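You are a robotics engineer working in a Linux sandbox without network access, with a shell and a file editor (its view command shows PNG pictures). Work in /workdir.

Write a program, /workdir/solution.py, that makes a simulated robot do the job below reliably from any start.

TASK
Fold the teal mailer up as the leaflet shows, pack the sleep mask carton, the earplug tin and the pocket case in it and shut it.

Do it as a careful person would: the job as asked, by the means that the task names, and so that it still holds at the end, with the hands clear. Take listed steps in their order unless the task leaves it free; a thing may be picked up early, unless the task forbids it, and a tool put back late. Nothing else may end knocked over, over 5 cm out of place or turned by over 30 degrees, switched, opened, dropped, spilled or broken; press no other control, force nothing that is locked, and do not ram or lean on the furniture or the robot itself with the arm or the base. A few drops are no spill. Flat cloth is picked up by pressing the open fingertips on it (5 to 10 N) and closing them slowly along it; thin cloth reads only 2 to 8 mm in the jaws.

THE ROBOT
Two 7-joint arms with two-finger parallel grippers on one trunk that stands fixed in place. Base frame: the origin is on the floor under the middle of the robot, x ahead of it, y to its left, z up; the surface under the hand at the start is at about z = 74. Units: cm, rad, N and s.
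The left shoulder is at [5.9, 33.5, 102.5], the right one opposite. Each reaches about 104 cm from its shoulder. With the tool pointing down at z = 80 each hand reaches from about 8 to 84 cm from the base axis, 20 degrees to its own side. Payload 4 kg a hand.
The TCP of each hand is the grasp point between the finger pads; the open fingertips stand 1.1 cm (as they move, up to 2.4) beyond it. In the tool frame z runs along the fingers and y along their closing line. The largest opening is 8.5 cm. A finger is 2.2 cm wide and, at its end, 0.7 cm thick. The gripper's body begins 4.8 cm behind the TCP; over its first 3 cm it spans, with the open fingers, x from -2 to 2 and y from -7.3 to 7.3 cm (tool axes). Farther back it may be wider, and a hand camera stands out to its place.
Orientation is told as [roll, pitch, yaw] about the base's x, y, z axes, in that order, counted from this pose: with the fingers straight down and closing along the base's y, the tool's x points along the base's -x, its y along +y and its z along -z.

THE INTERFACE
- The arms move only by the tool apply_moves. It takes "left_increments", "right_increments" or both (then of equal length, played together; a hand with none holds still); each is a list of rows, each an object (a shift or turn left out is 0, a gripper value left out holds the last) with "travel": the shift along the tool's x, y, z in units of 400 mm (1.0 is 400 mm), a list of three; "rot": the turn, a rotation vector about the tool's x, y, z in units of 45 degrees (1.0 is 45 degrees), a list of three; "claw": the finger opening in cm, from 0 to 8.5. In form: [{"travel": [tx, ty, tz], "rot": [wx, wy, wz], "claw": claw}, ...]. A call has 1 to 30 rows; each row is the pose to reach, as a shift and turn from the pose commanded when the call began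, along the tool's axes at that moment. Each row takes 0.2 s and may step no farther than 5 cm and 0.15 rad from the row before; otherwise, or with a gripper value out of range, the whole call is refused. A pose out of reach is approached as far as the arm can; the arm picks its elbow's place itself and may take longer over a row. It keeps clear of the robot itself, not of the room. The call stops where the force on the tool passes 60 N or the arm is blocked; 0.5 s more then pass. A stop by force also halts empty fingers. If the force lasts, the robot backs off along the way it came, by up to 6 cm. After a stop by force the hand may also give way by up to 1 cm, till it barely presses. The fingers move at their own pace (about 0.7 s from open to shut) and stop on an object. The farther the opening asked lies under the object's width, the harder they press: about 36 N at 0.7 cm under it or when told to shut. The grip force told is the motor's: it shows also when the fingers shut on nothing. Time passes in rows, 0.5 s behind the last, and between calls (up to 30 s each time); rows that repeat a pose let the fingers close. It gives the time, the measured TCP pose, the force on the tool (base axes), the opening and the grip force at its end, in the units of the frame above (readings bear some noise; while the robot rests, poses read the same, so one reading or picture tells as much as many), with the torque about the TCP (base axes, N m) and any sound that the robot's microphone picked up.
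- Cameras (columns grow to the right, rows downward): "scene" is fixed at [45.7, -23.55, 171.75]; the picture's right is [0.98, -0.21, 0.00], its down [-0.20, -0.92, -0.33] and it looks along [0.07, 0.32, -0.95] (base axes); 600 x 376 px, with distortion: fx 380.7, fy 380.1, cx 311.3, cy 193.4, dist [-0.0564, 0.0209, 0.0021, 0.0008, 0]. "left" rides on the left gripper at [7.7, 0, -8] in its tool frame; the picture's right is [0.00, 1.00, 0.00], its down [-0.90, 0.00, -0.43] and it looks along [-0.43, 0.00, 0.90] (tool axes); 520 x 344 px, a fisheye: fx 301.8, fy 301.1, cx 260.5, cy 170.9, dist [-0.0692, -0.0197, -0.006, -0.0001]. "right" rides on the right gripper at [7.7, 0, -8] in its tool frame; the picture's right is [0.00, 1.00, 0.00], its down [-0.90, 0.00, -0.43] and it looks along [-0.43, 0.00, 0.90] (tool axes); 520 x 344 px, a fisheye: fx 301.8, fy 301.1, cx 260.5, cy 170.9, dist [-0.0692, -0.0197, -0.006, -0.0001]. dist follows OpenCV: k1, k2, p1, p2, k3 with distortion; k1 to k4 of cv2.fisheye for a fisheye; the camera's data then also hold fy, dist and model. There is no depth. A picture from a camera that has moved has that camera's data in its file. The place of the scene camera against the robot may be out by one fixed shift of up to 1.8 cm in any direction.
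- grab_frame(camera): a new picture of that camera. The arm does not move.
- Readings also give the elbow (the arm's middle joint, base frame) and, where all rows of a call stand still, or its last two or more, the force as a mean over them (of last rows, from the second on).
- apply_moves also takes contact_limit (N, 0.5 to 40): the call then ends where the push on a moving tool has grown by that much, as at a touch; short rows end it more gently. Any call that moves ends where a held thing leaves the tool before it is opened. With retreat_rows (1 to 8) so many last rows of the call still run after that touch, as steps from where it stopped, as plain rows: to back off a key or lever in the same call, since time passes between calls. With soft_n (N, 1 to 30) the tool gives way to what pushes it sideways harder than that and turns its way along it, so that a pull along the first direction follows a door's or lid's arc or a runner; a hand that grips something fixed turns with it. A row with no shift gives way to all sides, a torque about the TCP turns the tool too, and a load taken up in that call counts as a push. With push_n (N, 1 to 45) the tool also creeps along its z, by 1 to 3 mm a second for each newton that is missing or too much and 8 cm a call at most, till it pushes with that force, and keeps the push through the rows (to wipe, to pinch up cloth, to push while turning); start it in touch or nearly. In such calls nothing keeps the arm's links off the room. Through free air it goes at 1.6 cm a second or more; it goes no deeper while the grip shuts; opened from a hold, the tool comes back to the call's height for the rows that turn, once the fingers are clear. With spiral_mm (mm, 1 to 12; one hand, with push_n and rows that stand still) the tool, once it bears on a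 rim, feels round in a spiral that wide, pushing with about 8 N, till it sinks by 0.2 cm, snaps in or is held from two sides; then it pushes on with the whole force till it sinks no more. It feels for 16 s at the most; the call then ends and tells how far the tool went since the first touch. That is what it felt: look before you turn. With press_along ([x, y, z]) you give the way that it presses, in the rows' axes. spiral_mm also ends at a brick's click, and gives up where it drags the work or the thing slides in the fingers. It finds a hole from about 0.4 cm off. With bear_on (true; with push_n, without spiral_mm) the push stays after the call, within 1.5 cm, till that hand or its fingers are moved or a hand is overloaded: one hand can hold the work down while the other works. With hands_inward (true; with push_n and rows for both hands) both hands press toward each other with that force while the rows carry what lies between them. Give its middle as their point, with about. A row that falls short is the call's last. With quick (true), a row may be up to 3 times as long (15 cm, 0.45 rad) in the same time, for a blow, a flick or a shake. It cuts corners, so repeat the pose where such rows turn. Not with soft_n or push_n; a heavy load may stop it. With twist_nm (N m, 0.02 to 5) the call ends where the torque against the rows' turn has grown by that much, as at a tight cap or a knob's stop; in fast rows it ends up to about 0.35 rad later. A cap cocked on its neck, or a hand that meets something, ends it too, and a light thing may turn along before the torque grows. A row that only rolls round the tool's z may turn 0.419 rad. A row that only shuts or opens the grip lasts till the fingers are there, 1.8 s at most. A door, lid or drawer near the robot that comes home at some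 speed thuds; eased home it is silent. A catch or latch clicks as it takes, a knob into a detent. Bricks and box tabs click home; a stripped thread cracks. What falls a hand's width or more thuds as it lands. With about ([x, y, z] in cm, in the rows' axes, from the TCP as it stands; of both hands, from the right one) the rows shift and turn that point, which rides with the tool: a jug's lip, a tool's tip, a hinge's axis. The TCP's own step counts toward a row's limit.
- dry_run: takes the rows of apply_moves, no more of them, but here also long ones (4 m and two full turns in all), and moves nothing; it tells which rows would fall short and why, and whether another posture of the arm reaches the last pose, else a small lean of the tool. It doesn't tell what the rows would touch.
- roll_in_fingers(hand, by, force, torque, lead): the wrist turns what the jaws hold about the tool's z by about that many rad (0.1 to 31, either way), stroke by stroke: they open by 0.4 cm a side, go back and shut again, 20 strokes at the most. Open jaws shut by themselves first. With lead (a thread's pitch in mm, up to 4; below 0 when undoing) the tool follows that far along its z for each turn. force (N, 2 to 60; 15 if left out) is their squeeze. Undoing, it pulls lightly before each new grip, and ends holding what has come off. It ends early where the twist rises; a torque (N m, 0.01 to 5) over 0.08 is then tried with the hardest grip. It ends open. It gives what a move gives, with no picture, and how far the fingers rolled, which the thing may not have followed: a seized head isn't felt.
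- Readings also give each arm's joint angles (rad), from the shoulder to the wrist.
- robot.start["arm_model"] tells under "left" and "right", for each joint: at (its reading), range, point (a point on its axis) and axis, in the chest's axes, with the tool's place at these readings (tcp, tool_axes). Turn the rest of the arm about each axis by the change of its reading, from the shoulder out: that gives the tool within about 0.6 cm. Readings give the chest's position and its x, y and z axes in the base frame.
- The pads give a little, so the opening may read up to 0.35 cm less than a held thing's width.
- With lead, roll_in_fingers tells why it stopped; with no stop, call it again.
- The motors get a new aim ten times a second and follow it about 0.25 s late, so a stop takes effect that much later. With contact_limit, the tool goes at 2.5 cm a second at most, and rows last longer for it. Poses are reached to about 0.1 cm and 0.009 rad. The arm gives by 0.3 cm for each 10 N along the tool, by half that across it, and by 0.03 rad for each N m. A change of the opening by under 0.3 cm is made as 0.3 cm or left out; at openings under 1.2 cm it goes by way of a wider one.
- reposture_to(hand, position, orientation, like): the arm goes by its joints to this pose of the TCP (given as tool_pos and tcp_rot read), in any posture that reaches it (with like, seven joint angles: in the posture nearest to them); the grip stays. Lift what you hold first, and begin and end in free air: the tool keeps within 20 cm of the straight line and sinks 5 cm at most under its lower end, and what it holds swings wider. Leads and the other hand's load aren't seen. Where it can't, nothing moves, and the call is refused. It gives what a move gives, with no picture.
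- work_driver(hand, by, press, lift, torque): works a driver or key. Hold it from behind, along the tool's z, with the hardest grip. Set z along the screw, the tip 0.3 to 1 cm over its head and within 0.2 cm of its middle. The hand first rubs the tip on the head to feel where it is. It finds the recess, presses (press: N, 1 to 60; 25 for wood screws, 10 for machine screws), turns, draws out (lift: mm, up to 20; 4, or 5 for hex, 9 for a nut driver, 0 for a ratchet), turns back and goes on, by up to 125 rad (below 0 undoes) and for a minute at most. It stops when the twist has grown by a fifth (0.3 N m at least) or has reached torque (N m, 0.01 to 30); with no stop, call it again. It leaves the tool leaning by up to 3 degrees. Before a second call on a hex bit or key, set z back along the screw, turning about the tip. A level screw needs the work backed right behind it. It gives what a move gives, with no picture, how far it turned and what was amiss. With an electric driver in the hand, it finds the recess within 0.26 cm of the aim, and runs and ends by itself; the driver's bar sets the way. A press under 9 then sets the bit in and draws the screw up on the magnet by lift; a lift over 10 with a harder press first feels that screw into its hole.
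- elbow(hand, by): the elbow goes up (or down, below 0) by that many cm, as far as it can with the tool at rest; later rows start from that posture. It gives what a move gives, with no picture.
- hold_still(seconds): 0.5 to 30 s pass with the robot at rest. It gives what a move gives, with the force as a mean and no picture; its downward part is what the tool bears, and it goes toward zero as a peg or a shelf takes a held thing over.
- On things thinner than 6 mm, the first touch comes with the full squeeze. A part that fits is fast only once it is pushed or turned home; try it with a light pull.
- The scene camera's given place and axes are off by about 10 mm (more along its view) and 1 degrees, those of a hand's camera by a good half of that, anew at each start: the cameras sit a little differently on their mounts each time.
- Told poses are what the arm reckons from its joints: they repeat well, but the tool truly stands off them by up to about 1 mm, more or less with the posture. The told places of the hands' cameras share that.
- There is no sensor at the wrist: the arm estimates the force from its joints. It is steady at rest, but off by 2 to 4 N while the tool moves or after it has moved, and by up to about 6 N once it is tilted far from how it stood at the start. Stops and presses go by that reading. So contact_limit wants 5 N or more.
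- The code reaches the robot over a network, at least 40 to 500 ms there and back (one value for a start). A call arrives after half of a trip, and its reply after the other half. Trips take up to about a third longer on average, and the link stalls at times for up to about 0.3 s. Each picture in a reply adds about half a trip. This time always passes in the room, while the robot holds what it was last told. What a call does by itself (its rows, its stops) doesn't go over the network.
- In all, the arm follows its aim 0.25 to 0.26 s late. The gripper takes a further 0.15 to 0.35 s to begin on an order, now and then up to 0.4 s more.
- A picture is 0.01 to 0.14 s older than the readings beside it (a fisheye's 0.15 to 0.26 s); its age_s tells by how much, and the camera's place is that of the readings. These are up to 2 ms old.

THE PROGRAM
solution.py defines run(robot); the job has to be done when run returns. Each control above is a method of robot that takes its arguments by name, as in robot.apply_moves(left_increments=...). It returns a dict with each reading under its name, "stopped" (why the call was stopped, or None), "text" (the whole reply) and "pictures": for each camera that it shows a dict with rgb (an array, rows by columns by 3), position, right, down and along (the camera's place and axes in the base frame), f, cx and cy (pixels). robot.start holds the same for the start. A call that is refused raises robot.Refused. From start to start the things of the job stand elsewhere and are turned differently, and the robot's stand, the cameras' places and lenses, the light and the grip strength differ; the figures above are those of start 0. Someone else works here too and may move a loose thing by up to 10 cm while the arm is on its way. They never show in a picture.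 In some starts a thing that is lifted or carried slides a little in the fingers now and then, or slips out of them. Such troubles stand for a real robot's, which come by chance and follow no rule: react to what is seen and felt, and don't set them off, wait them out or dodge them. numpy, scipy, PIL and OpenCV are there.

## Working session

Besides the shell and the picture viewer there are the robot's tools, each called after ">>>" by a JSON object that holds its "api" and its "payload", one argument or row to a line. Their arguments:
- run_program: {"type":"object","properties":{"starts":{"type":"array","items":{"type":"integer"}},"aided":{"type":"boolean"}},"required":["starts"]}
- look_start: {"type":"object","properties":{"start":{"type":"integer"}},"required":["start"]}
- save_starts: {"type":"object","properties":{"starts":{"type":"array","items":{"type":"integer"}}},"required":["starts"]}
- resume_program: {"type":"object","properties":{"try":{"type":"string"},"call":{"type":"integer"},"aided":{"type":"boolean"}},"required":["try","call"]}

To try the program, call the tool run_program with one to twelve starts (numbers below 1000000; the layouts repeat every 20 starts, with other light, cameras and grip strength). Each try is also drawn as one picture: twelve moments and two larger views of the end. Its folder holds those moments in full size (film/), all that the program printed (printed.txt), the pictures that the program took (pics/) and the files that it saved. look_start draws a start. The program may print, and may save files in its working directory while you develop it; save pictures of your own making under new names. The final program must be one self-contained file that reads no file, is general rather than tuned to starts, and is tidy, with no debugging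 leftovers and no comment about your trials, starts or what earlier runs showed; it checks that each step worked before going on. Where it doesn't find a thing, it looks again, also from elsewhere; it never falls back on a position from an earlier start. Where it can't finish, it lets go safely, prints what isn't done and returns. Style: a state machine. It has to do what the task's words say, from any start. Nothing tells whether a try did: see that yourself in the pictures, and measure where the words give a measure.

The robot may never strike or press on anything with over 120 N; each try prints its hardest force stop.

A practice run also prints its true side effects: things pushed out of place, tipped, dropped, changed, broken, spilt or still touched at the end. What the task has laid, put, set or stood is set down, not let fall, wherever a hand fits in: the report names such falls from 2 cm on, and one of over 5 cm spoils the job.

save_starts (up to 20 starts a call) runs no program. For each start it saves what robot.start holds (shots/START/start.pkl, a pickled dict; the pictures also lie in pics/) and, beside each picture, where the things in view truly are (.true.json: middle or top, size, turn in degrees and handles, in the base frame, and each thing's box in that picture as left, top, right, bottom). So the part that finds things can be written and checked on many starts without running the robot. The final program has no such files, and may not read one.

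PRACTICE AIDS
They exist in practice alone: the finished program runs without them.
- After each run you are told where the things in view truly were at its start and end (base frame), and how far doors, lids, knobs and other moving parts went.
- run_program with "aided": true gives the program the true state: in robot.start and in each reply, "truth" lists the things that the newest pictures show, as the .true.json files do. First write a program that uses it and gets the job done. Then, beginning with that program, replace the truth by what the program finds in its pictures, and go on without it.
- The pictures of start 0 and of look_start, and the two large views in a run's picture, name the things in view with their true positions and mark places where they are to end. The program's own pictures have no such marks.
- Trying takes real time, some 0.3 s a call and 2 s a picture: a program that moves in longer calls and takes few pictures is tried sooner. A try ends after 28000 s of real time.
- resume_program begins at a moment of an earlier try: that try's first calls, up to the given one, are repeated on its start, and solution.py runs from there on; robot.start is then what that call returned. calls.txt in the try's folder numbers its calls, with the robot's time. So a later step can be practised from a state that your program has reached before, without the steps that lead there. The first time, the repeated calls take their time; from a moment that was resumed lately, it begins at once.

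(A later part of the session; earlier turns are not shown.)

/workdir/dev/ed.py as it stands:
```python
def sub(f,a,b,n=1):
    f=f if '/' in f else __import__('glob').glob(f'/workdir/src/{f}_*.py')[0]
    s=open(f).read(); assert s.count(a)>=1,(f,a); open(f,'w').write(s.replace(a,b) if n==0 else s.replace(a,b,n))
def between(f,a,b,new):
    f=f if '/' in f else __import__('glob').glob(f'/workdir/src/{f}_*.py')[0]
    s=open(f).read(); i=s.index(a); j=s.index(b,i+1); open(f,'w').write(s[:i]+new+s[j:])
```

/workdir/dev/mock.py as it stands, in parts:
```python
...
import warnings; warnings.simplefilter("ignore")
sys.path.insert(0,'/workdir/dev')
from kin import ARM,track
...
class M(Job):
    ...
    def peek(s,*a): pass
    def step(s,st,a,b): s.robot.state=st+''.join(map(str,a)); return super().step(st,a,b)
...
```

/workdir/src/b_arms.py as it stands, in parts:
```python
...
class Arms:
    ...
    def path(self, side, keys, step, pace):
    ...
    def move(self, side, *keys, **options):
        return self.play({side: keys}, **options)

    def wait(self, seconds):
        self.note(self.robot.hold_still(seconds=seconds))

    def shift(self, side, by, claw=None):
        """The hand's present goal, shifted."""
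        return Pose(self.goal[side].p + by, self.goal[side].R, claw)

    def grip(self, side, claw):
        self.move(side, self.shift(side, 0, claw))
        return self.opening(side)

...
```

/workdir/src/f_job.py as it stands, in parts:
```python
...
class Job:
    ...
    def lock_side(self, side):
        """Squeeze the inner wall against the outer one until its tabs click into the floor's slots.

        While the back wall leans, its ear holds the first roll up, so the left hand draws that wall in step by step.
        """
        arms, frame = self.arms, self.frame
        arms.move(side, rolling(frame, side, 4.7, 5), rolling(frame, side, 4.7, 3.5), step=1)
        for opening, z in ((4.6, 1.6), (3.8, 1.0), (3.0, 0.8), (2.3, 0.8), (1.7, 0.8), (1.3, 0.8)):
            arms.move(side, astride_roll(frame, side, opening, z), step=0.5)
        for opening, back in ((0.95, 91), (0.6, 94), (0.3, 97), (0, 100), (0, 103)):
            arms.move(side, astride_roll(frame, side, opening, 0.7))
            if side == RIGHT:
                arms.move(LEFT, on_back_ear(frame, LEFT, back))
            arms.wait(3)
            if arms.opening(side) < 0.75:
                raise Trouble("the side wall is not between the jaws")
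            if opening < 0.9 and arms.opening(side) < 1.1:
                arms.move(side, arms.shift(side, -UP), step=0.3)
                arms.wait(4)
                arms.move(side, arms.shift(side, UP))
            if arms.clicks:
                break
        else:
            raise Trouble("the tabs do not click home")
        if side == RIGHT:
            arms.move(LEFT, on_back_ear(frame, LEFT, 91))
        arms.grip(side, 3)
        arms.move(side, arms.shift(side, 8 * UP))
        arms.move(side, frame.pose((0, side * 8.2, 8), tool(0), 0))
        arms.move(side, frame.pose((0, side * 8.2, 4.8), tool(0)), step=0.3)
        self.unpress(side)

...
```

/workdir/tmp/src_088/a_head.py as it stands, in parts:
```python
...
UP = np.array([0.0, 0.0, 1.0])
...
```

View /tmp/m.png

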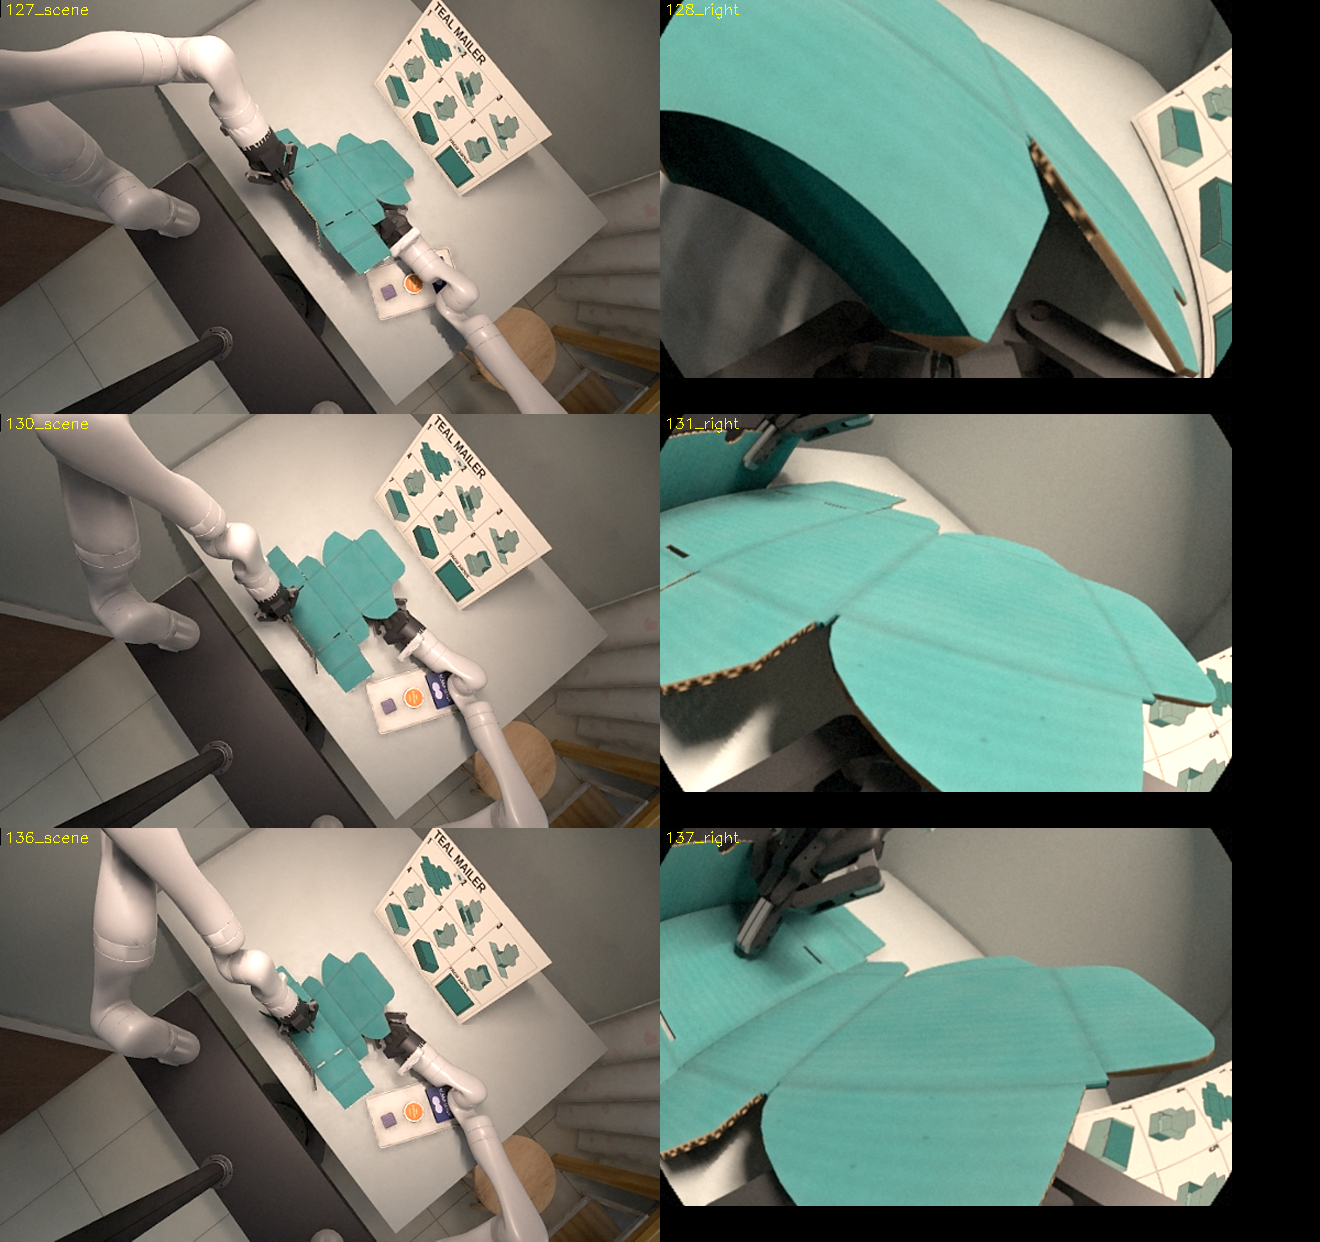

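```bash
cd /workdir && dev/mk "PEEK=['roll']; STOP='pack'; TRUTH=False; HALT=True; CAMS=('scene',)"
```

```text
(no output)
```

>>> {"api": "resume_program", "payload": {
  "try": "088_start106",
  "call": 170,
  "aided": true
}}

```text
start 106: the program ran to its end; ended at 591 s after 64 calls; force stops 0; side effects: order box lid is still touched; order box left back ear is still touched; order box right side is still touched; order box right inner is still touched; picture: runs/092_start106/film.png
truly, at the start (base frame, cm): teal mailer middle [41.0, 30.4, 74.1], turned -86.0 degrees; sleep mask carton middle [46.2, -4.3, 75.3], turned -78.0 degrees; teal mailer inside top [41.4, 30.4, 74.3], turned -86.0 degrees; earplug tin middle [38.8, -5.6, 75.3], turned -90.0 degrees; pocket case middle [32.0, -7.1, 75.3], turned -74.0 degrees; order tray middle [39.3, -5.5, 74.5], turned -80.0 degrees; teal mailer right inner wall middle [42.2, 11.5, 74.1], turned to 0.0 degrees (shut 90.0, open 0.0); teal mailer right wall top middle [42.0, 14.9, 74.1], turned to 0.0 degrees (shut 90.0, open 0.0); teal mailer right outer wall middle [41.7, 18.4, 74.1], turned to -0.0 degrees (shut 90.0, open 0.0); teal mailer right back ear middle [50.3, 19.9, 74.1], turned to 0.0 degrees (shut 90.0, open 0.0); teal mailer left back ear middle [48.9, 41.9, 74.1], turned to 0.0 degrees (shut 90.0, open 0.0); teal mailer left wall top middle [40.0, 45.8, 74.1], turned to 0.0 degrees (shut 90.0, open 0.0); teal mailer left outer wall middle [40.2, 42.3, 74.1], turned to -0.0 degrees (shut 90.0, open 0.0); teal mailer left inner wall middle [39.7, 49.2, 74.1], turned to 0.0 degrees (shut 90.0, open 0.0); teal mailer right front ear middle [33.0, 18.8, 74.1], turned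 to -0.0 degrees (shut 90.0, open 0.0); teal mailer left lid wing middle [57.8, 41.5, 74.1], turned to 0.0 degrees (shut 90.0, open 0.0)
truly, at the end (base frame, cm): teal mailer middle [44.7, 26.7, 74.2], turned -89.0 degrees; sleep mask carton middle [46.2, -4.3, 75.3], turned -78.0 degrees; teal mailer inside top [45.1, 26.7, 74.4], turned -89.0 degrees; earplug tin middle [38.8, -5.6, 75.3], turned -90.0 degrees; pocket case middle [32.0, -7.1, 75.3], turned -74.0 degrees; teal mailer right outer wall middle [44.8, 17.9, 77.5], turned to 90.1 degrees (shut 90.0, open 0.0); teal mailer right inner wall middle [44.8, 18.5, 77.8], turned to 113.6 degrees (shut 90.0, open 0.0); teal mailer left back ear middle [47.7, 35.2, 77.1], turned to 89.3 degrees (shut 90.0, open 0.0); teal mailer right front ear middle [41.6, 18.2, 77.3], turned to 89.7 degrees (shut 90.0, open 0.0); teal mailer right wall top middle [44.8, 18.2, 80.7], turned to 66.4 degrees (shut 90.0, open 0.0); teal mailer left front ear middle [41.5, 35.1, 77.2], turned to 91.8 degrees (shut 90.0, open 0.0); teal mailer left outer wall middle [44.6, 38.7, 74.4], turned to 4.4 degrees (shut 90.0, open 0.0); teal mailer left lid wing middle [50.0, 36.8, 86.0], turned to -0.0 degrees (shut 90.0, open 0.0); teal mailer left wall top middle [44.6, 42.1, 74.6], turned to 0.6 degrees (shut 90.0, open 0.0); teal mailer back wall middle [50.3, 26.8, 77.4], turned to 91.4 degrees (shut 90.0, open 0.0); teal mailer front wall middle [39.0, 26.6, 77.3], turned to 89.7 degrees (shut 90.0, open 0.0)
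truly, parts that move: teal mailer right inner wall turns from 90 (shut) to 0 (open) degrees: 0 at the start, 0 to 114.6 on the way, 113.6 at the end; teal mailer right wall top turns from 90 (shut) to 0 (open) degrees: 0 at the start, 0 to 67.1 on the way, 66.4 at the end; teal mailer right outer wall turns from 90 (shut) to 0 (open) degrees: -0 at the start, -2.6 to 90.7 on the way, 90.1 at the end; teal mailer right back ear turns from 90 (shut) to 0 (open) degrees: 0 at the start, -19.5 to 151.1 on the way, 89.6 at the end; teal mailer left back ear turns from 90 (shut) to 0 (open) degrees: 0 at the start, -19.5 to 156.2 on the way, 89.3 at the end; teal mailer left wall top turns from 90 (shut) to 0 (open) degrees: 0 at the start, -0.5 to 0.8 on the way, 0.6 at the end; teal mailer left outer wall turns from 90 (shut) to 0 (open) degrees: -0 at the start, -0 to 17.1 on the way, 4.4 at the end; teal mailer left inner wall turns from 90 (shut) to 0 (open) degrees: 0 at the start, 0 to 0.5 on the way, 0.2 at the end
```

```bash
cd /workdir && cat runs/092_start106/log.txt | cut -c1-250; dev/mk "PEEK=['raise_back']; STOP='fold_ears'; TRUTH=False; HALT=False; CAMS=('scene','right')"
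```

```text
resume /workdir/runs/088_start106/ckpt0170.pkl 0.1
170 == roll_side (-1,) try0 t=462
  179 look [44.8 26.6 -0.1] err [-0.1 -0.1 -0.1] sup 0.76 BA 66/68
  189 half |l[-5.5  3.4  3.2] F[2. 1. 1.] o0.29 |r[-0.1 -7.4  6.2] F[-2. -0.  3.] o5.07 [45.0, 26.7, 74.2] 0 t 0 rs59 ri34 ro91 rbe101 lo5 
  197 upright |l[2.6 8.6 3.2] F[2. 1. 5.] o0.29 |r[-0.2 -7.6  6.1] F[-2.  1. -1.] o5.07 [44.8, 26.8, 74.2] 0 t 1 rs63 lbe90 rbe90 rw-3 
   ! 227 ['left hand out of reach, approached as far as the arm can: row 1 (row 1: joint 4 at its end (1 is at the shoulder); short by 0.3 cm and 0.052 rad)']
  TROUBLE 231 the tabs do not click home ['roll_side:1261', 'lock_side:1232'] |l[2.5 8.6 3.1] F[ 1. -1. 10.] o0.29 |r[-0.1 -8.5  0.6] F[-1.  2. -2.] o0.91
```

>>> {"api": "resume_program", "payload": {
  "try": "088_start119",
  "call": 110,
  "aided": true
}}

```text
start 119: the program ran to its end; ended at 417 s after 65 calls; force stops 1, the hardest at 60 N; side effects: none; picture: runs/093_start119/film.png
truly, at the start (base frame, cm): teal mailer middle [42.0, 17.9, 74.1], turned -117.0 degrees; sleep mask carton middle [52.5, -22.4, 75.3], turned -110.0 degrees; teal mailer inside top [42.4, 17.7, 74.3], turned -117.0 degrees; earplug tin middle [45.5, -19.6, 75.3], turned -122.0 degrees; pocket case middle [38.9, -17.4, 75.3], turned -106.0 degrees; teal mailer back wall middle [49.9, 14.0, 74.1], turned to -0.0 degrees (shut 90.0, open 0.0); teal mailer left back ear middle [54.7, 23.8, 74.1], turned to 0.0 degrees (shut 90.0, open 0.0); teal mailer lid middle [57.6, 10.1, 74.1], turned to -0.0 degrees (shut 90.0, open 0.0); teal mailer left lid wing middle [62.1, 19.0, 74.1], turned to 0.0 degrees (shut 90.0, open 0.0); teal mailer left outer wall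 middle [47.4, 28.6, 74.1], turned to -0.0 degrees (shut 90.0, open 0.0); teal mailer left wall top middle [49.0, 31.7, 74.1], turned to 0.0 degrees (shut 90.0, open 0.0); teal mailer right back ear middle [44.8, 4.2, 74.1], turned to 0.0 degrees (shut 90.0, open 0.0); teal mailer right lid wing middle [53.1, 1.1, 74.1], turned to 0.0 degrees (shut 90.0, open 0.0); order tray middle [46.0, -19.8, 74.5], turned -112.0 degrees; teal mailer left inner wall middle [50.5, 34.8, 74.1], turned to 0.0 degrees (shut 90.0, open 0.0); teal mailer tuck flap middle [65.0, 6.3, 74.1], turned to -0.0 degrees (shut 90.0, open 0.0)
truly, at the end (base frame, cm): teal mailer middle [36.1, 14.9, 74.2], turned -94.0 degrees; sleep mask carton middle [52.5, -22.4, 75.3], turned -110.0 degrees; teal mailer inside top [36.5, 14.9, 74.3], turned -94.0 degrees; earplug tin middle [45.5, -19.6, 75.3], turned -122.0 degrees; pocket case middle [38.9, -17.4, 75.3], turned -106.0 degrees; teal mailer right lid wing middle [43.6, 4.4, 85.7], turned to 1.2 degrees (shut 90.0, open 0.0); teal mailer left lid wing middle [45.0, 24.4, 85.7], turned to 0.4 degrees (shut 90.0, open 0.0); teal mailer tuck flap middle [46.0, 14.3, 93.8], turned to 0.0 degrees (shut 90.0, open 0.0); teal mailer left front ear middle [29.8, 26.1, 77.0], turned to -24.7 degrees (shut 90.0, open 0.0); teal mailer lid middle [44.3, 14.4, 85.7], turned to 1.3 degrees (shut 90.0, open 0.0); teal mailer right front ear middle [28.2, 4.8, 77.0], turned to -29.0 degrees (shut 90.0, open 0.0); teal mailer right back ear middle [42.1, 3.5, 77.0], turned to -9.9 degrees (shut 90.0, open 0.0); teal mailer right wall top middle [35.1, -0.5, 74.2], turned to 1.0 degrees (shut 90.0, open 0.0); teal mailer right outer wall middle [35.3,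 3.0, 74.2], turned to 0.1 degrees (shut 90.0, open 0.0); teal mailer left back ear middle [43.6, 25.4, 77.0], turned to -9.9 degrees (shut 90.0, open 0.0); teal mailer right inner wall middle [34.9, -3.9, 74.3], turned to 0.5 degrees (shut 90.0, open 0.0)
truly, parts that move: teal mailer back wall turns from 90 (shut) to 0 (open) degrees: -0 at the start, -0 to 147.4 on the way, 147.4 at the end; teal mailer left back ear turns from 90 (shut) to 0 (open) degrees: 0 at the start, -19.1 to 0.1 on the way, -9.9 at the end; teal mailer lid turns from 90 (shut) to 0 (open) degrees: -0 at the start, -0.5 to 4 on the way, 1.3 at the end; teal mailer left lid wing turns from 90 (shut) to 0 (open) degrees: 0 at the start, 0 to 0.4 on the way, 0.4 at the end; teal mailer left outer wall turns from 90 (shut) to 0 (open) degrees: -0 at the start, -0 to 2.7 on the way, 0 at the end; teal mailer left wall top turns from 90 (shut) to 0 (open) degrees: 0 at the start, -0.4 to 0.7 on the way, -0.4 at the end; teal mailer right back ear turns from 90 (shut) to 0 (open) degrees: 0 at the start, -19.1 to 18.5 on the way, -9.9 at the end; teal mailer right lid wing turns from 90 (shut) to 0 (open) degrees: 0 at the start, 0 to 12.9 on the way, 1.2 at the end
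```

```bash
cd /workdir && cat runs/093_start119/log.txt | cut -c1-330
```

```text
resume /workdir/runs/088_start119/ckpt0110.pkl 0.1
110 == raise_back_wall () try1 t=266
  119 look [ 30.1  15.5 -28.4] err [-0.3  0.4 -0.4] sup 0.60 FR 111/89 BA -0/25
  127 look [36.8 15.2 -1.3] err [-0.2  0.2 -0.3] sup 0.64 
  135 lifted |l[-3.2  2.8 19. ] F[-0. -0. -1.] o0.29 |r[ 12.4 -19.1   4.1] F[ 1. -2.  1.] o0.00 [38.0, 13.7, 89.3] -1 t 38 FR54 BA21 [('rw', [17.2, -12.6, 11.0]), ('rbe', [8.8, -13.0, 13.8])]
  138 entered |l[-3.2  2.8 18.9] F[-0.  1. -0.] o0.29 |r[12.5 -9.   4. ] F[ 3. -1.  0.] o0.00 [38.0, 13.7, 89.3] -1 t 38  [('rw', [17.2, -12.6, 11.0]), ('rbe', [8.8, -13.0, 13.8]), ('LI', [17.2, -2.8, 8.9])]
  141 lowered |l[-5.8  3.2  3.3] F[ 0. -0.  0.] o0.29 |r[14.3 -5.1  7.6] F[ 2. -1. -1.] o0.00 [36.6, 15.0, 76.7] -1 t 5 FR96 BA30 
  147 pressed |l[-0.3  0.9  0.6] F[-2.  0. 14.] o0.00 |r[14.3 -5.1  7.5] F[ 2. -1. -2.] o0.00 [36.5, 14.9, 74.1] -3 t 0 FR82 BA45 
  151 up |l[-0.3  0.9  0.6] F[-3.  0. 14.] o0.00 |r[ 5.7 -5.1  8.9] F[ 5. -1.  1.] o0.00 [36.5, 14.9, 74.1] -3 t 0 BA94 LI4 
  157 look [36.5 15.  -3.1] err [ 0.   0.1 -0.1] sup 0.85 
158 == crease_back_wall () try0 t=367
   ! 169 ['stops so far: 1, the hardest at 60 N', 'stopped in row 4 (left hand): the held thing left the tool; the commanded pose is now the measured one']
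  174 look [36.2 15.  -3.9] err [0.1 0.1 0.1] sup 0.94 LI 0/1 rbe -12/-10 lbe -12/-10
175 == fold_ears (1,) try0 t=417
```

```bash
cd /workdir && cat > tmp/e2.py <<'EOF'
import sys; sys.path.insert(0,'/workdir/dev')
from ed import *
sub('f','((0.95, 91), (0.6, 94), (0.3, 97), (0, 100), (0, 103))','((0.95, 91), (0.6, 93), (0.6, 95), (0.3, 97), (0, 97))')
sub('f','''                arms.wait(4)
                arms.move(side, arms.shift(side, UP))
''','''                arms.wait(4)
                self.peek("pressed")
                if not arms.clicks:
                    arms.grip(side, 1.3)
                    self.peek("eased")
                arms.move(side, arms.shift(side, UP))
''')
sub('f','''        While the back wall leans, its ear holds the first roll up, so the left hand draws that wall in step by step.
''','''        Tabs that are squeezed past the slots drop in when the jaws ease. While the back wall leans, its ear holds
        the first roll up, so the left hand draws that wall in step by step.
''')
EOF
python3 tmp/e2.py; dev/mk "PEEK=['roll']; STOP='pack'; TRUTH=False; HALT=True; CAMS=('scene',)"
```

```text
(no output)
```

>>> {"api": "resume_program", "payload": {
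  "try": "088_start106",
  "call": 170,
  "aided": true
}}

```text
start 106: the program ran to its end; ended at 598 s after 76 calls; force stops 0; side effects: order box lid is still touched; order box left back ear is still touched; order box right inner is still touched; picture: runs/094_start106/film.png
truly, at the start (base frame, cm): teal mailer middle [41.0, 30.4, 74.1], turned -86.0 degrees; sleep mask carton middle [46.2, -4.3, 75.3], turned -78.0 degrees; teal mailer inside top [41.4, 30.4, 74.3], turned -86.0 degrees; earplug tin middle [38.8, -5.6, 75.3], turned -90.0 degrees; pocket case middle [32.0, -7.1, 75.3], turned -74.0 degrees; order tray middle [39.3, -5.5, 74.5], turned -80.0 degrees; teal mailer right inner wall middle [42.2, 11.5, 74.1], turned to 0.0 degrees (shut 90.0, open 0.0); teal mailer right wall top middle [42.0, 14.9, 74.1], turned to 0.0 degrees (shut 90.0, open 0.0); teal mailer right outer wall middle [41.7, 18.4, 74.1], turned to -0.0 degrees (shut 90.0, open 0.0); teal mailer right back ear middle [50.3, 19.9, 74.1], turned to 0.0 degrees (shut 90.0, open 0.0); teal mailer left back ear middle [48.9, 41.9, 74.1], turned to 0.0 degrees (shut 90.0, open 0.0); teal mailer left wall top middle [40.0, 45.8, 74.1], turned to 0.0 degrees (shut 90.0, open 0.0); teal mailer left outer wall middle [40.2, 42.3, 74.1], turned to -0.0 degrees (shut 90.0, open 0.0); teal mailer left inner wall middle [39.7, 49.2, 74.1], turned to 0.0 degrees (shut 90.0, open 0.0); teal mailer right front ear middle [33.0, 18.8, 74.1], turned to -0.0 degrees (shut 90.0, open 0.0); teal mailer left lid wing middle [57.8, 41.5, 74.1], turned to 0.0 degrees (shut 90.0, open 0.0)
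truly, at the end (base frame, cm): teal mailer middle [44.8, 26.7, 74.2], turned -89.0 degrees; sleep mask carton middle [46.2, -4.3, 75.3], turned -78.0 degrees; teal mailer inside top [45.2, 26.7, 74.3], turned -89.0 degrees; earplug tin middle [38.8, -5.6, 75.3], turned -90.0 degrees; pocket case middle [32.0, -7.1, 75.3], turned -74.0 degrees; teal mailer right outer wall middle [45.0, 17.9, 77.4], turned to 90.1 degrees (shut 90.0, open 0.0); teal mailer right inner wall middle [45.0, 18.6, 77.7], turned to 113.6 degrees (shut 90.0, open 0.0); teal mailer left back ear middle [47.7, 35.3, 77.1], turned to 88.7 degrees (shut 90.0, open 0.0); teal mailer right front ear middle [41.9, 18.1, 77.2], turned to 89.8 degrees (shut 90.0, open 0.0); teal mailer right wall top middle [45.0, 18.2, 80.7], turned to 63.8 degrees (shut 90.0, open 0.0); teal mailer left front ear middle [41.5, 35.0, 77.2], turned to 91.8 degrees (shut 90.0, open 0.0); teal mailer left outer wall middle [44.6, 38.7, 74.4], turned to 4.5 degrees (shut 90.0, open 0.0); teal mailer left lid wing middle [50.0, 36.9, 86.0], turned to -0.0 degrees (shut 90.0, open 0.0); teal mailer left wall top middle [44.5, 42.1, 74.6], turned to 0.9 degrees (shut 90.0, open 0.0); teal mailer back wall middle [50.4, 26.8, 77.4], turned to 91.4 degrees (shut 90.0, open 0.0); teal mailer front wall middle [39.2, 26.6, 77.3], turned to 90.0 degrees (shut 90.0, open 0.0)
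truly, parts that move: teal mailer right inner wall turns from 90 (shut) to 0 (open) degrees: 0 at the start, 0 to 117.2 on the way, 113.6 at the end; teal mailer right wall top turns from 90 (shut) to 0 (open) degrees: 0 at the start, 0 to 68.5 on the way, 63.8 at the end; teal mailer right outer wall turns from 90 (shut) to 0 (open) degrees: -0 at the start, -0 to 90.7 on the way, 90.1 at the end; teal mailer right back ear turns from 90 (shut) to 0 (open) degrees: 0 at the start, 0 to 100.6 on the way, 89.8 at the end; teal mailer left back ear turns from 90 (shut) to 0 (open) degrees: 0 at the start, 0 to 91.7 on the way, 88.7 at the end; teal mailer left wall top turns from 90 (shut) to 0 (open) degrees: 0 at the start, -0.2 to 1.1 on the way, 0.9 at the end; teal mailer left outer wall turns from 90 (shut) to 0 (open) degrees: -0 at the start, -0 to 17.7 on the way, 4.5 at the end; teal mailer left inner wall turns from 90 (shut) to 0 (open) degrees: 0 at the start, 0 to 0.2 on the way, 0.2 at the end
```

```bash
cd /workdir && cat runs/094_start106/log.txt | cut -c1-250
```

```text
resume /workdir/runs/092_start106/ckpt0170.pkl 0.0
170 == roll_side (-1,) try0 t=462
  179 look [44.9 26.7 -0.3] err [ 0.  -0.  -0.3] sup 0.78 BA 66/68
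  189 half |l[-5.7  3.3  3.1] F[ 1.  1. -1.] o0.29 |r[-0.1 -7.4  6.2] F[-1. -1.  2.] o5.04 [44.9, 26.7, 74.1] 0 t 0 rs59 ri35 ro91 rbe101 lo5 
  197 upright |l[2.7 8.7 3.2] F[2. 2. 6.] o0.31 |r[-0.2 -7.5  6.1] F[-2. -0.  0.] o4.97 [44.8, 26.8, 74.1] 0 t 0 rs62 lbe90 rbe90 rw-3 
  213 pressed |l[2.8 8.6 3.3] F[1. 0. 5.] o0.29 |r[-0.1 -8.4  0.6] F[-6. -4. 13.] o0.96 [44.8, 26.7, 74.1] 0 t 0 ri114 rfe90 rs66 BA90 
  215 eased |l[2.8 8.6 3.3] F[0. 1. 5.] o0.29 |r[-0.1 -8.4  0.6] F[-2.  1. -2.] o1.35 [44.8, 26.7, 74.2] 0 t 0 rs63 
  222 pressed |l[2.7 8.6 3.2] F[2. 0. 6.] o0.29 |r[-0.1 -8.5  0.7] F[-4. -4. 13.] o0.96 [44.8, 26.7, 74.1] 1 t 0 ri117 
  224 eased |l[2.7 8.6 3.2] F[1. 0. 7.] o0.29 |r[-0.2 -8.5  0.7] F[-0.  1. -3.] o1.27 [44.8, 26.7, 74.2] 1 t 0 ri115 
  231 pressed |l[2.7 8.6 3.2] F[3. 0. 9.] o0.29 |r[-0.2 -8.5  0.6] F[-7. -4. 11.] o0.96 [44.8, 26.7, 74.1] 1 t 0 ri117 
  233 eased |l[2.7 8.6 3.2] F[3. 0. 8.] o0.29 |r[-0.2 -8.5  0.7] F[-1.  1. -2.] o1.33 [44.8, 26.7, 74.2] 1 t 0 ri115 
  240 pressed |l[2.7 8.6 3.2] F[2. 1. 7.] o0.31 |r[-0.2 -8.5  0.6] F[-5. -5. 12.] o0.96 [44.8, 26.7, 74.1] 1 t 0  
  242 eased |l[2.7 8.6 3.2] F[1. 1. 8.] o0.31 |r[-0.1 -8.5  0.6] F[-2.  0. -3.] o1.33 [44.8, 26.7, 74.2] 1 t 0  
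  TROUBLE 243 the tabs do not click home ['roll_side:1266', 'lock_side:1237'] |l[2.7 8.6 3.2] F[1. 1. 8.] o0.31 |r[-0.2 -8.4  0.7] F[-2.  0. -3.] o1.33
```

```bash
cd /workdir && echo 094; awk '$1>=198 && $1<=226 {print $1,"|",$18,$19,$20,$21,$22,$23}' runs/094_start106/joints.txt; echo 108; awk '$1>=200 && $1<=220 {print $1,"|",$18,$19,$20,$21,$22,$23}' runs/088_start108/joints.txt; sed -n 28,52p runs/094_start106/calls.txt; grep -n "rs\|ri" runs/08[0-2]*/log.txt | grep -E "half|upright" | cut -c1-220 | head
```

```text
094
198.00 | 44.82 19.16 79.74 0.00 -0.01 -0.00
199.00 | 44.75 20.02 77.75 -0.00 -0.00 0.00
200.00 | 44.74 19.62 77.22 0.00 0.00 0.00
201.00 | 44.81 19.17 77.07 0.00 -0.00 0.00
202.00 | 44.79 18.81 77.09 0.00 -0.00 -0.00
203.00 | 44.72 18.54 77.14 -0.00 -0.00 0.00
204.00 | 44.72 18.36 77.13 -0.00 -0.01 0.00
205.00 | 44.73 18.19 77.11 0.00 -0.00 -0.00
206.00 | 44.73 18.18 77.14 0.00 -0.00 -0.01
207.00 | 44.72 18.19 77.12 0.00 -0.00 -0.01
208.00 | 44.74 18.19 77.12 0.00 -0.00 0.00
209.00 | 44.74 18.16 77.10 0.00 -0.01 0.00
210.00 | 44.73 18.16 77.07 0.00 -0.01 0.00
211.00 | 44.73 18.18 76.99 0.00 -0.01 0.00
212.00 | 44.74 18.20 76.99 0.00 -0.01 0.00
214.00 | 44.75 18.20 77.01 0.00 -0.01 0.00
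216.00 | 44.73 18.20 77.08 0.00 -0.01 0.00
217.00 | 44.73 18.17 77.10 -0.00 -0.00 0.00
218.00 | 44.71 18.17 77.09 -0.00 -0.00 0.00
219.00 | 44.72 18.17 77.10 -0.00 -0.00 0.00
220.00 | 44.73 18.17 77.05 -0.00 -0.00 0.00
221.00 | 44.74 18.18 77.05 -0.00 -0.00 0.00
223.00 | 44.72 18.20 77.07 -0.00 -0.01 0.01
225.00 | 44.69 18.21 77.05 0.00 0.00 -0.00
226.00 | 44.71 18.13 77.06 0.00 -0.00 0.00
108
200.00 | 45.39 9.33 82.58 0.00 0.00 0.00
201.00 | 45.39 9.33 82.57 0.00 0.00 0.00
202.00 | 45.40 9.32 82.58 0.00 -0.00 0.00
203.00 | 45.35 9.29 82.54 -0.00 0.00 0.00
204.00 | 45.38 9.28 82.57 -0.00 0.00 0.00
205.00 | 45.37 9.33 79.63 -0.00 0.00 0.00
206.00 | 45.37 10.25 77.76 0.00 0.00 0.00
207.00 | 45.38 9.76 77.30 0.00 -0.00 0.01
208.00 | 45.39 9.36 77.25 0.01 -0.00 0.01
209.00 | 45.36 9.05 77.35 0.01 -0.00 0.01
210.00 | 45.43 8.71 77.43 0.01 -0.00 0.01
211.00 | 45.39 8.53 77.42 -0.00 -0.00 0.01
212.00 | 45.40 8.35 77.04 0.00 0.00 0.01
213.00 | 45.34 8.43 77.13 0.00 0.00 0.00
214.00 | 45.36 8.43 77.14 0.00 0.00 0.01
215.00 | 45.36 8.43 77.15 0.00 0.00 0.00
216.00 | 45.35 8.39 85.12 0.00 -0.00 0.01
217.00 | 45.34 8.67 84.40 0.00 -0.00 0.01
218.00 | 45.33 8.84 82.86 0.01 -0.01 0.01
219.00 | 45.37 8.68 83.68 0.00 -0.00 0.01
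220.00 | 45.36 8.69 83.68 0.00 -0.00 0.01
28 65.7 s apply_moves
29 65.8 s grab_frame
30 69.0 s apply_moves
31 69.1 s grab_frame
32 70.2 s apply_moves
33 75.6 s apply_moves
34 75.7 s grab_frame
35 78.7 s apply_moves
36 78.8 s grab_frame
37 82.0 s apply_moves
38 82.1 s grab_frame
39 83.6 s hold_still
40 86.9 s apply_moves
41 87.7 s reposture_to
42 90.1 s reposture_to
43 93.7 s apply_moves
44 93.8 s grab_frame
45 93.9 s grab_frame
46 96.7 s apply_moves
47 97.8 s apply_moves
48 99.2 s apply_moves
49 102.2 s apply_moves
50 103.6 s apply_moves
51 107.0 s apply_moves
52 107.1 s grab_frame
```

```bash
cd /workdir && grep -E " half | upright " runs/0[5-9]*/log.txt | sed -E 's/\|l.*\] (-?[0-9]+ t)/ \1/' | cut -c1-150 | tail -30; grep -l "rs[0-9]" runs/*/log.txt | tail -20
```

```text
runs/072_start1/log.txt:  152 upright  0 t 1 rs62 ri36 rbe90 rw-3
runs/072_start3/log.txt:  141 half  0 t 0 rs59 ri35 ro90 rfe90 rbe100 lo5
runs/072_start3/log.txt:  152 upright  1 t 0 rs62 ri36 rbe90 rw-3
runs/072_start9/log.txt:  133 half  0 t 0 rs61 ri32 ro90 rfe90 rbe99 lo4
runs/072_start9/log.txt:  144 upright  1 t 0 rs63 ri33 rbe90 rw-3
runs/077_start0/log.txt:  148 half  1 t 0 rs60 ri36 ro90 rfe90 rbe99 lo4 
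runs/077_start0/log.txt:  160 upright  1 t 0 rs63 ri35 rbe90 rw-1 
runs/077_start0/log.txt:  210 half  0 t 0 lo6 
runs/077_start15/log.txt:  155 half  0 t 0 rs59 ri36 ro90 rfe90 rbe100 lo4 
runs/077_start15/log.txt:  167 upright  0 t 0 rs63 ri37 rbe90 rw-1 BA88 
runs/077_start15/log.txt:  218 half  0 t 0 ls83 li11 lo90 lbe90 lfe90 
runs/077_start18/log.txt:  147 half  0 t 0 rs60 ri32 ro90 rfe90 rbe100 lo4 
runs/077_start18/log.txt:  159 upright  1 t 0 rs64 ri30 rbe90 rw-1 
runs/077_start18/log.txt:  201 half  0 t 0 ls83 li11 lo90 lfe90 lbe90 
runs/077_start2/log.txt:  147 half  0 t 0 rs60 ri33 ro90 rfe90 rbe100 lo4 
runs/077_start2/log.txt:  159 upright  1 t 0 rs63 ri34 rbe90 
runs/077_start2/log.txt:  209 half  0 t 0 ls83 li11 lo90 lfe90 lbe90 
runs/077_start4/log.txt:  155 half  0 t 0 rs60 ri36 ro90 rfe90 rbe99 lo5 
runs/077_start4/log.txt:  167 upright  0 t 0 rs64 ri36 rbe90 rw-1 
runs/077_start4/log.txt:  209 half  0 t 0 ls81 li11 lo90 lfe90 lbe90 
runs/077_start5/log.txt:  171 half  0 t 0 rs59 ri36 ro90 rfe90 rbe100 lo5 
runs/077_start5/log.txt:  183 upright  1 t 0 rs64 ri36 rbe90 rw-1 
runs/077_start5/log.txt:  233 half  0 t 0 ls82 li10 lo90 lbe90 lfe90 
runs/077_start8/log.txt:  155 half  0 t 0 rs60 ri32 ro90 rfe90 rbe100 lo4 
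runs/077_start8/log.txt:  167 upright  2 t 0 rs64 lbe88 ri32 rbe90 rw-1 
runs/077_start8/log.txt:  217 half  0 t 0  
runs/092_start106/log.txt:  189 half  0 t 0 rs59 ri34 ro91 rbe101 lo5 
runs/092_start106/log.txt:  197 upright  0 t 1 rs63 lbe90 rbe90 rw-3 
runs/094_start106/log.txt:  189 half  0 t 0 rs59 ri35 ro91 rbe101 lo5 
runs/094_start106/log.txt:  197 upright  0 t 0 rs62 lbe90 rbe90 rw-3 
runs/061_start6/log.txt
runs/063_start6/log.txt
runs/064_start6/log.txt
runs/065_start6/log.txt
runs/067_start6/log.txt
runs/071_start6/log.txt
runs/072_start0/log.txt
runs/072_start1/log.txt
runs/072_start3/log.txt
runs/072_start9/log.txt
runs/077_start0/log.txt
runs/077_start15/log.txt
runs/077_start18/log.txt
runs/077_start2/log.txt
runs/077_start4/log.txt
runs/077_start5/log.txt
runs/077_start8/log.txt
runs/092_start106/log.txt
runs/094_start106/log.txt
```

```bash
cd /workdir && wc -l src/* && cat src/a_head.py src/b_arms.py
```

```text
   82 src/a_head.py
  186 src/b_arms.py
  293 src/c_vision.py
  125 src/d_things.py
  149 src/e_moves.py
  598 src/f_job.py
    2 src/z_run.py
 1435 total
"""Fold the teal mailer, pack three things in it and shut it.

Lengths are in cm and angles in degrees. A side is +1 (left) or -1 (right) and also names that hand.
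The mailer's frame has its origin on the table under the middle of the floor panel, u toward the lid,
v to the left and z up.
"""
import re
from collections import namedtuple
from contextlib import suppress

import cv2
import numpy as np
from scipy.optimize import minimize
from scipy.spatial.transform import Rotation

LEFT, RIGHT = 1, -1
HAND = {LEFT: "left", RIGHT: "right"}
TABLE = 74.0
UP = np.array([0.0, 0.0, 1.0])
FINGERS_DOWN = np.diag([-1.0, 1.0, -1.0])
SHUT_TIP = (0.0, 0.0, 2.4)

Pose = namedtuple("Pose", "p R claw")


class Trouble(Exception):
    """A step did not work; the state machine looks again and repeats it."""


# ---------------------------------------------------------------- geometry

def vec(*values):
    return np.array(values, float)


def unit(v):
    return np.asarray(v, float) / np.linalg.norm(v)


def cos_sin(angle):
    return np.cos(np.radians(angle)), np.sin(np.radians(angle))


def wrap(angle, period=360.0):
    return (angle + period / 2) % period - period / 2


def turn(axis, angle):
    """Rotation matrix about an axis, which is a vector or one of 'x', 'y', 'z'."""
    if isinstance(axis, str):
        axis = np.eye(3)["xyz".index(axis)]
    return cv2.Rodrigues(np.radians(angle) * np.asarray(axis, float))[0]


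def tool(twist, ahead=0.0, left=0.0):
    """Fingers down, twisted about the vertical, the wrist leaning ahead and to the left."""
    return cv2.Rodrigues(np.radians(vec(-left, ahead, 0)))[0] @ turn("z", twist) @ FINGERS_DOWN


def tip_length(opening):
    """How far the fingertips stand beyond the TCP at an opening."""
    return np.sqrt(5.75 ** 2 - (opening / 2 - 0.57) ** 2) - 3.32


class Frame:
    """An upright frame on the table."""

    def __init__(self, x=0.0, y=0.0, yaw=0.0):
        self.origin, self.yaw, self.axes = vec(x, y, TABLE), yaw, turn("z", yaw)

    def world(self, points):
        return self.origin + np.asarray(points, float) @ self.axes.T

    def local(self, points):
        return (np.asarray(points, float) - self.origin) @ self.axes

    def pose(self, point, R, claw=None, at=SHUT_TIP):
        """The pose that brings the tool's point `at` to a point of this frame."""
        R = self.axes @ R
        return Pose(self.world(point) - R @ np.asarray(at, float), R, claw)


# ---------------------------------------------------------------- arms

def lean_and_twist(side, R):
    """An orientation as lean (a rotation vector) and twist, counted so that the wrist can follow."""
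    back = -R[:, 2]
    axis = np.cross(UP, back)
    size = np.linalg.norm(axis)
    lean = axis / size * np.arctan2(size, back[2]) if size > 1e-9 else np.zeros(3)
    flat = cv2.Rodrigues(-lean)[0] @ R @ FINGERS_DOWN
    twist = side * np.degrees(np.arctan2(flat[1, 0], flat[0, 0]))
    return np.r_[lean, np.radians(side * ((twist + 62) % 360 - 62))]


def shoulder(side):
    return vec(5.9, 33.5 * side, 102.5)


def arm_span(side, pose):
    """From the shoulder to the wrist; the arm bends and stretches between about 25 and 72 cm."""
    return pose.p - 31 * pose.R[:, 2] - shoulder(side)


def within_reach(side, place, make):
    """make(ahead, left) with the least lean toward or away from the shoulder that leaves the arm some slack."""
    toward = unit((shoulder(side) - place)[:2])
    poses = [make(*(lean * toward)) for lean in sorted(range(-24, 50, 3), key=abs)]
    return min(poses, key=lambda pose: max(20.0, abs(np.linalg.norm(arm_span(side, pose)) - 48)))


def roomy_lean(make):
    """A sideways lean for the left hand's pose make(lean) at which that arm is not cramped."""
    return max((20, 10, 30, 0, 35, -10, -20), key=lambda lean: min(27.0, np.linalg.norm(arm_span(LEFT, make(lean)))))


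class Arms:
    """Moves both hands through lists of poses."""

    HOME = {LEFT: Pose(vec(41, 50, 102), tool(90), None), RIGHT: Pose(vec(43, -38, 102), tool(-90), None)}
    POSTURE = {LEFT: [-0.35, 0.25, 0.1, 1.7, 0.0, 1.2, 2.0], RIGHT: [-0.55, 0.3, -0.3, 1.7, 0.1, 1.2, 1.9]}

    def __init__(self, robot):
        self.robot, self.reply, self.clicks = robot, robot.start, 0
        self.base = {side: self.measured(side) for side in HAND}
        self.goal = dict(self.base)

    def measured(self, side):
        R = Rotation.from_euler("xyz", self.reply[HAND[side] + "_tcp_rot"]).as_matrix() @ FINGERS_DOWN
        return Pose(np.array(self.reply[HAND[side] + "_tool_pos"], float), R, None)

    def point(self, side, at=SHUT_TIP):
        pose = self.measured(side)
        return pose.p + pose.R @ np.asarray(at, float)

    def is_at(self, side, pose):
        now = self.measured(side)
        return np.linalg.norm(now.p - pose.p) < 1.3 and Rotation.from_matrix(now.R.T @ pose.R).magnitude() < 0.12

    def opening(self, side):
        return self.reply[HAND[side] + "_opening"]

    def force(self, side):
        return np.array(self.reply[HAND[side] + "_force"], float)

    def listen(self, reply):
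        self.clicks += sum(line.count("click") for line in reply["text"].splitlines() if "heard" in line)
        return reply

    def note(self, reply):
        self.reply = self.listen(reply)

    def path(self, side, keys, step, pace):
        p, R = self.base[side][:2]
        rows = []
        for key in keys:
            a, b = lean_and_twist(side, R), lean_and_twist(side, key.R)
            count = max(1, int(np.ceil(max(np.linalg.norm(key.p - p) / step, np.linalg.norm(b - a) / pace) - 1e-6)))
            for part in np.arange(1, count + 1) / count:
                mid = a + (b - a) * part
                Q = cv2.Rodrigues(mid[:3])[0] @ turn("z", np.degrees(mid[3])) @ FINGERS_DOWN
                rows.append(Pose(p + (key.p - p) * part, Q, key.claw))
            p, R = key[:2]
        return rows

    def increments(self, side, rows):
        p, R = self.base[side][:2]
        return [dict(travel=(R.T @ (row.p - p) / 40).tolist(),
                     rot=(Rotation.from_matrix(R.T @ row.R).as_rotvec() / (np.pi / 4)).tolist(),
                     **({} if row.claw is None else {"claw": float(np.clip(row.claw, 0, 8.5))})) for row in rows]

    def play(self, keys, step=4.0, pace=0.12, carrying=False, **options):
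        """Take each hand in `keys` through its poses. Returns why it stopped early, or None.

        A grip that is loosened on purpose also ends a call; unless something is carried, the rest is played then.
        """
        paths = {side: self.path(side, poses, step, pace) for side, poses in keys.items()}
        self.goal.update({side: Pose(*path[-1][:2], None) for side, path in paths.items()})
        done, length = 0, max(map(len, paths.values()))
        while done < length:
            for side in HAND:
                if side not in paths and self.base[side].p is not self.goal[side].p:
                    paths[side] = [self.goal[side]]
            count = min(30, length - done)
            rows = {side: [path[min(i, len(path) - 1)] for i in range(done, done + count)]
                    for side, path in paths.items()}
            self.note(self.robot.apply_moves(
                **{HAND[side] + "_increments": self.increments(side, rows[side]) for side in rows}, **options))
            why = self.reply["stopped"]
            if not why and "as far as the arm can" in self.reply["text"] and not all(
                    self.is_at(side, rows[side][-1]) for side in rows):
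                why = "out of reach"
            if not why:
                self.base.update({side: rows[side][-1] for side in rows})
                done += count
                continue
            self.base = {side: self.measured(side) for side in HAND}
            if "left the tool" in why and not carrying:
                row = re.search(r"in row (\d+)", self.reply["text"])
                done += int(row.group(1)) - 1 if row else 0
                for side in paths:
                    rest = paths[side][min(done, len(paths[side]) - 1):]
                    paths[side] = self.path(side, rest, step, pace)
                done, length = 0, max(map(len, paths.values()))
                continue
            self.goal.update({side: self.base[side] for side in keys})
            if "contact_limit" in options or carrying and "left the tool" in why:
                return why
            raise Trouble(why)
        return None

    def move(self, side, *keys, **options):
        return self.play({side: keys}, **options)

    def wait(self, seconds):
        self.note(self.robot.hold_still(seconds=seconds))

    def shift(self, side, by, claw=None):
        """The hand's present goal, shifted."""
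        return Pose(self.goal[side].p + by, self.goal[side].R, claw)

    def grip(self, side, claw):
        self.move(side, self.shift(side, 0, claw))
        return self.opening(side)

    def way_home(self, side):
        """Straight up to a safe height, then over to the hand's resting place."""
        above = self.shift(side, UP * max(0.0, TABLE + 27 - self.goal[side].p[2]))
        span = arm_span(side, above)
        return [above._replace(p=above.p - unit(span) * max(0.0, np.linalg.norm(span) - 69)), self.HOME[side]]

    def rest(self, *sides):
        self.play({side: self.way_home(side) for side in sides})

    def swing_elbow(self, side, like):
        """Without moving the hand, take the posture that is nearest to these joint angles."""
        p, R = self.goal[side][:2]
        angles = Rotation.from_matrix(R @ FINGERS_DOWN).as_euler("xyz")
        for _ in range(4):
            with suppress(self.robot.Refused):
                self.note(self.robot.reposture_to(hand=HAND[side], position=p.tolist(), orientation=angles.tolist(),
                                                  like=like))
                self.base[side] = self.goal[side] = self.measured(side)
                return
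        raise Trouble("the arm finds no way into its posture")

    def start_afresh(self, *sides):
        """Bring these arms to their resting places in a known posture."""
        self.rest(*sides)
        for side in sides:
            self.swing_elbow(side, self.POSTURE[side])

    def pinches(self, side):
        return 0.12 < self.opening(side) < 0.75

    def let_go(self):
        """Open the hands and draw them back, whatever stops them on the way; the one that holds the card goes last."""
        self.goal = dict(self.base)
        for side in sorted(HAND, key=lambda side: (self.pinches(side), -self.point(side)[2])):
            for length in (0.7, 11.0):
                with suppress(Trouble, self.robot.Refused):
                    claw = max(3.0, self.opening(side) + 1) if length < 1 and self.opening(side) > 0.12 else None
                    self.move(side, self.shift(side, -length * self.goal[side].R[:, 2], claw), step=2.5)
        for side in HAND:
            with suppress(Trouble, self.robot.Refused):
                self.move(side, *self.way_home(side), step=2.5)
```

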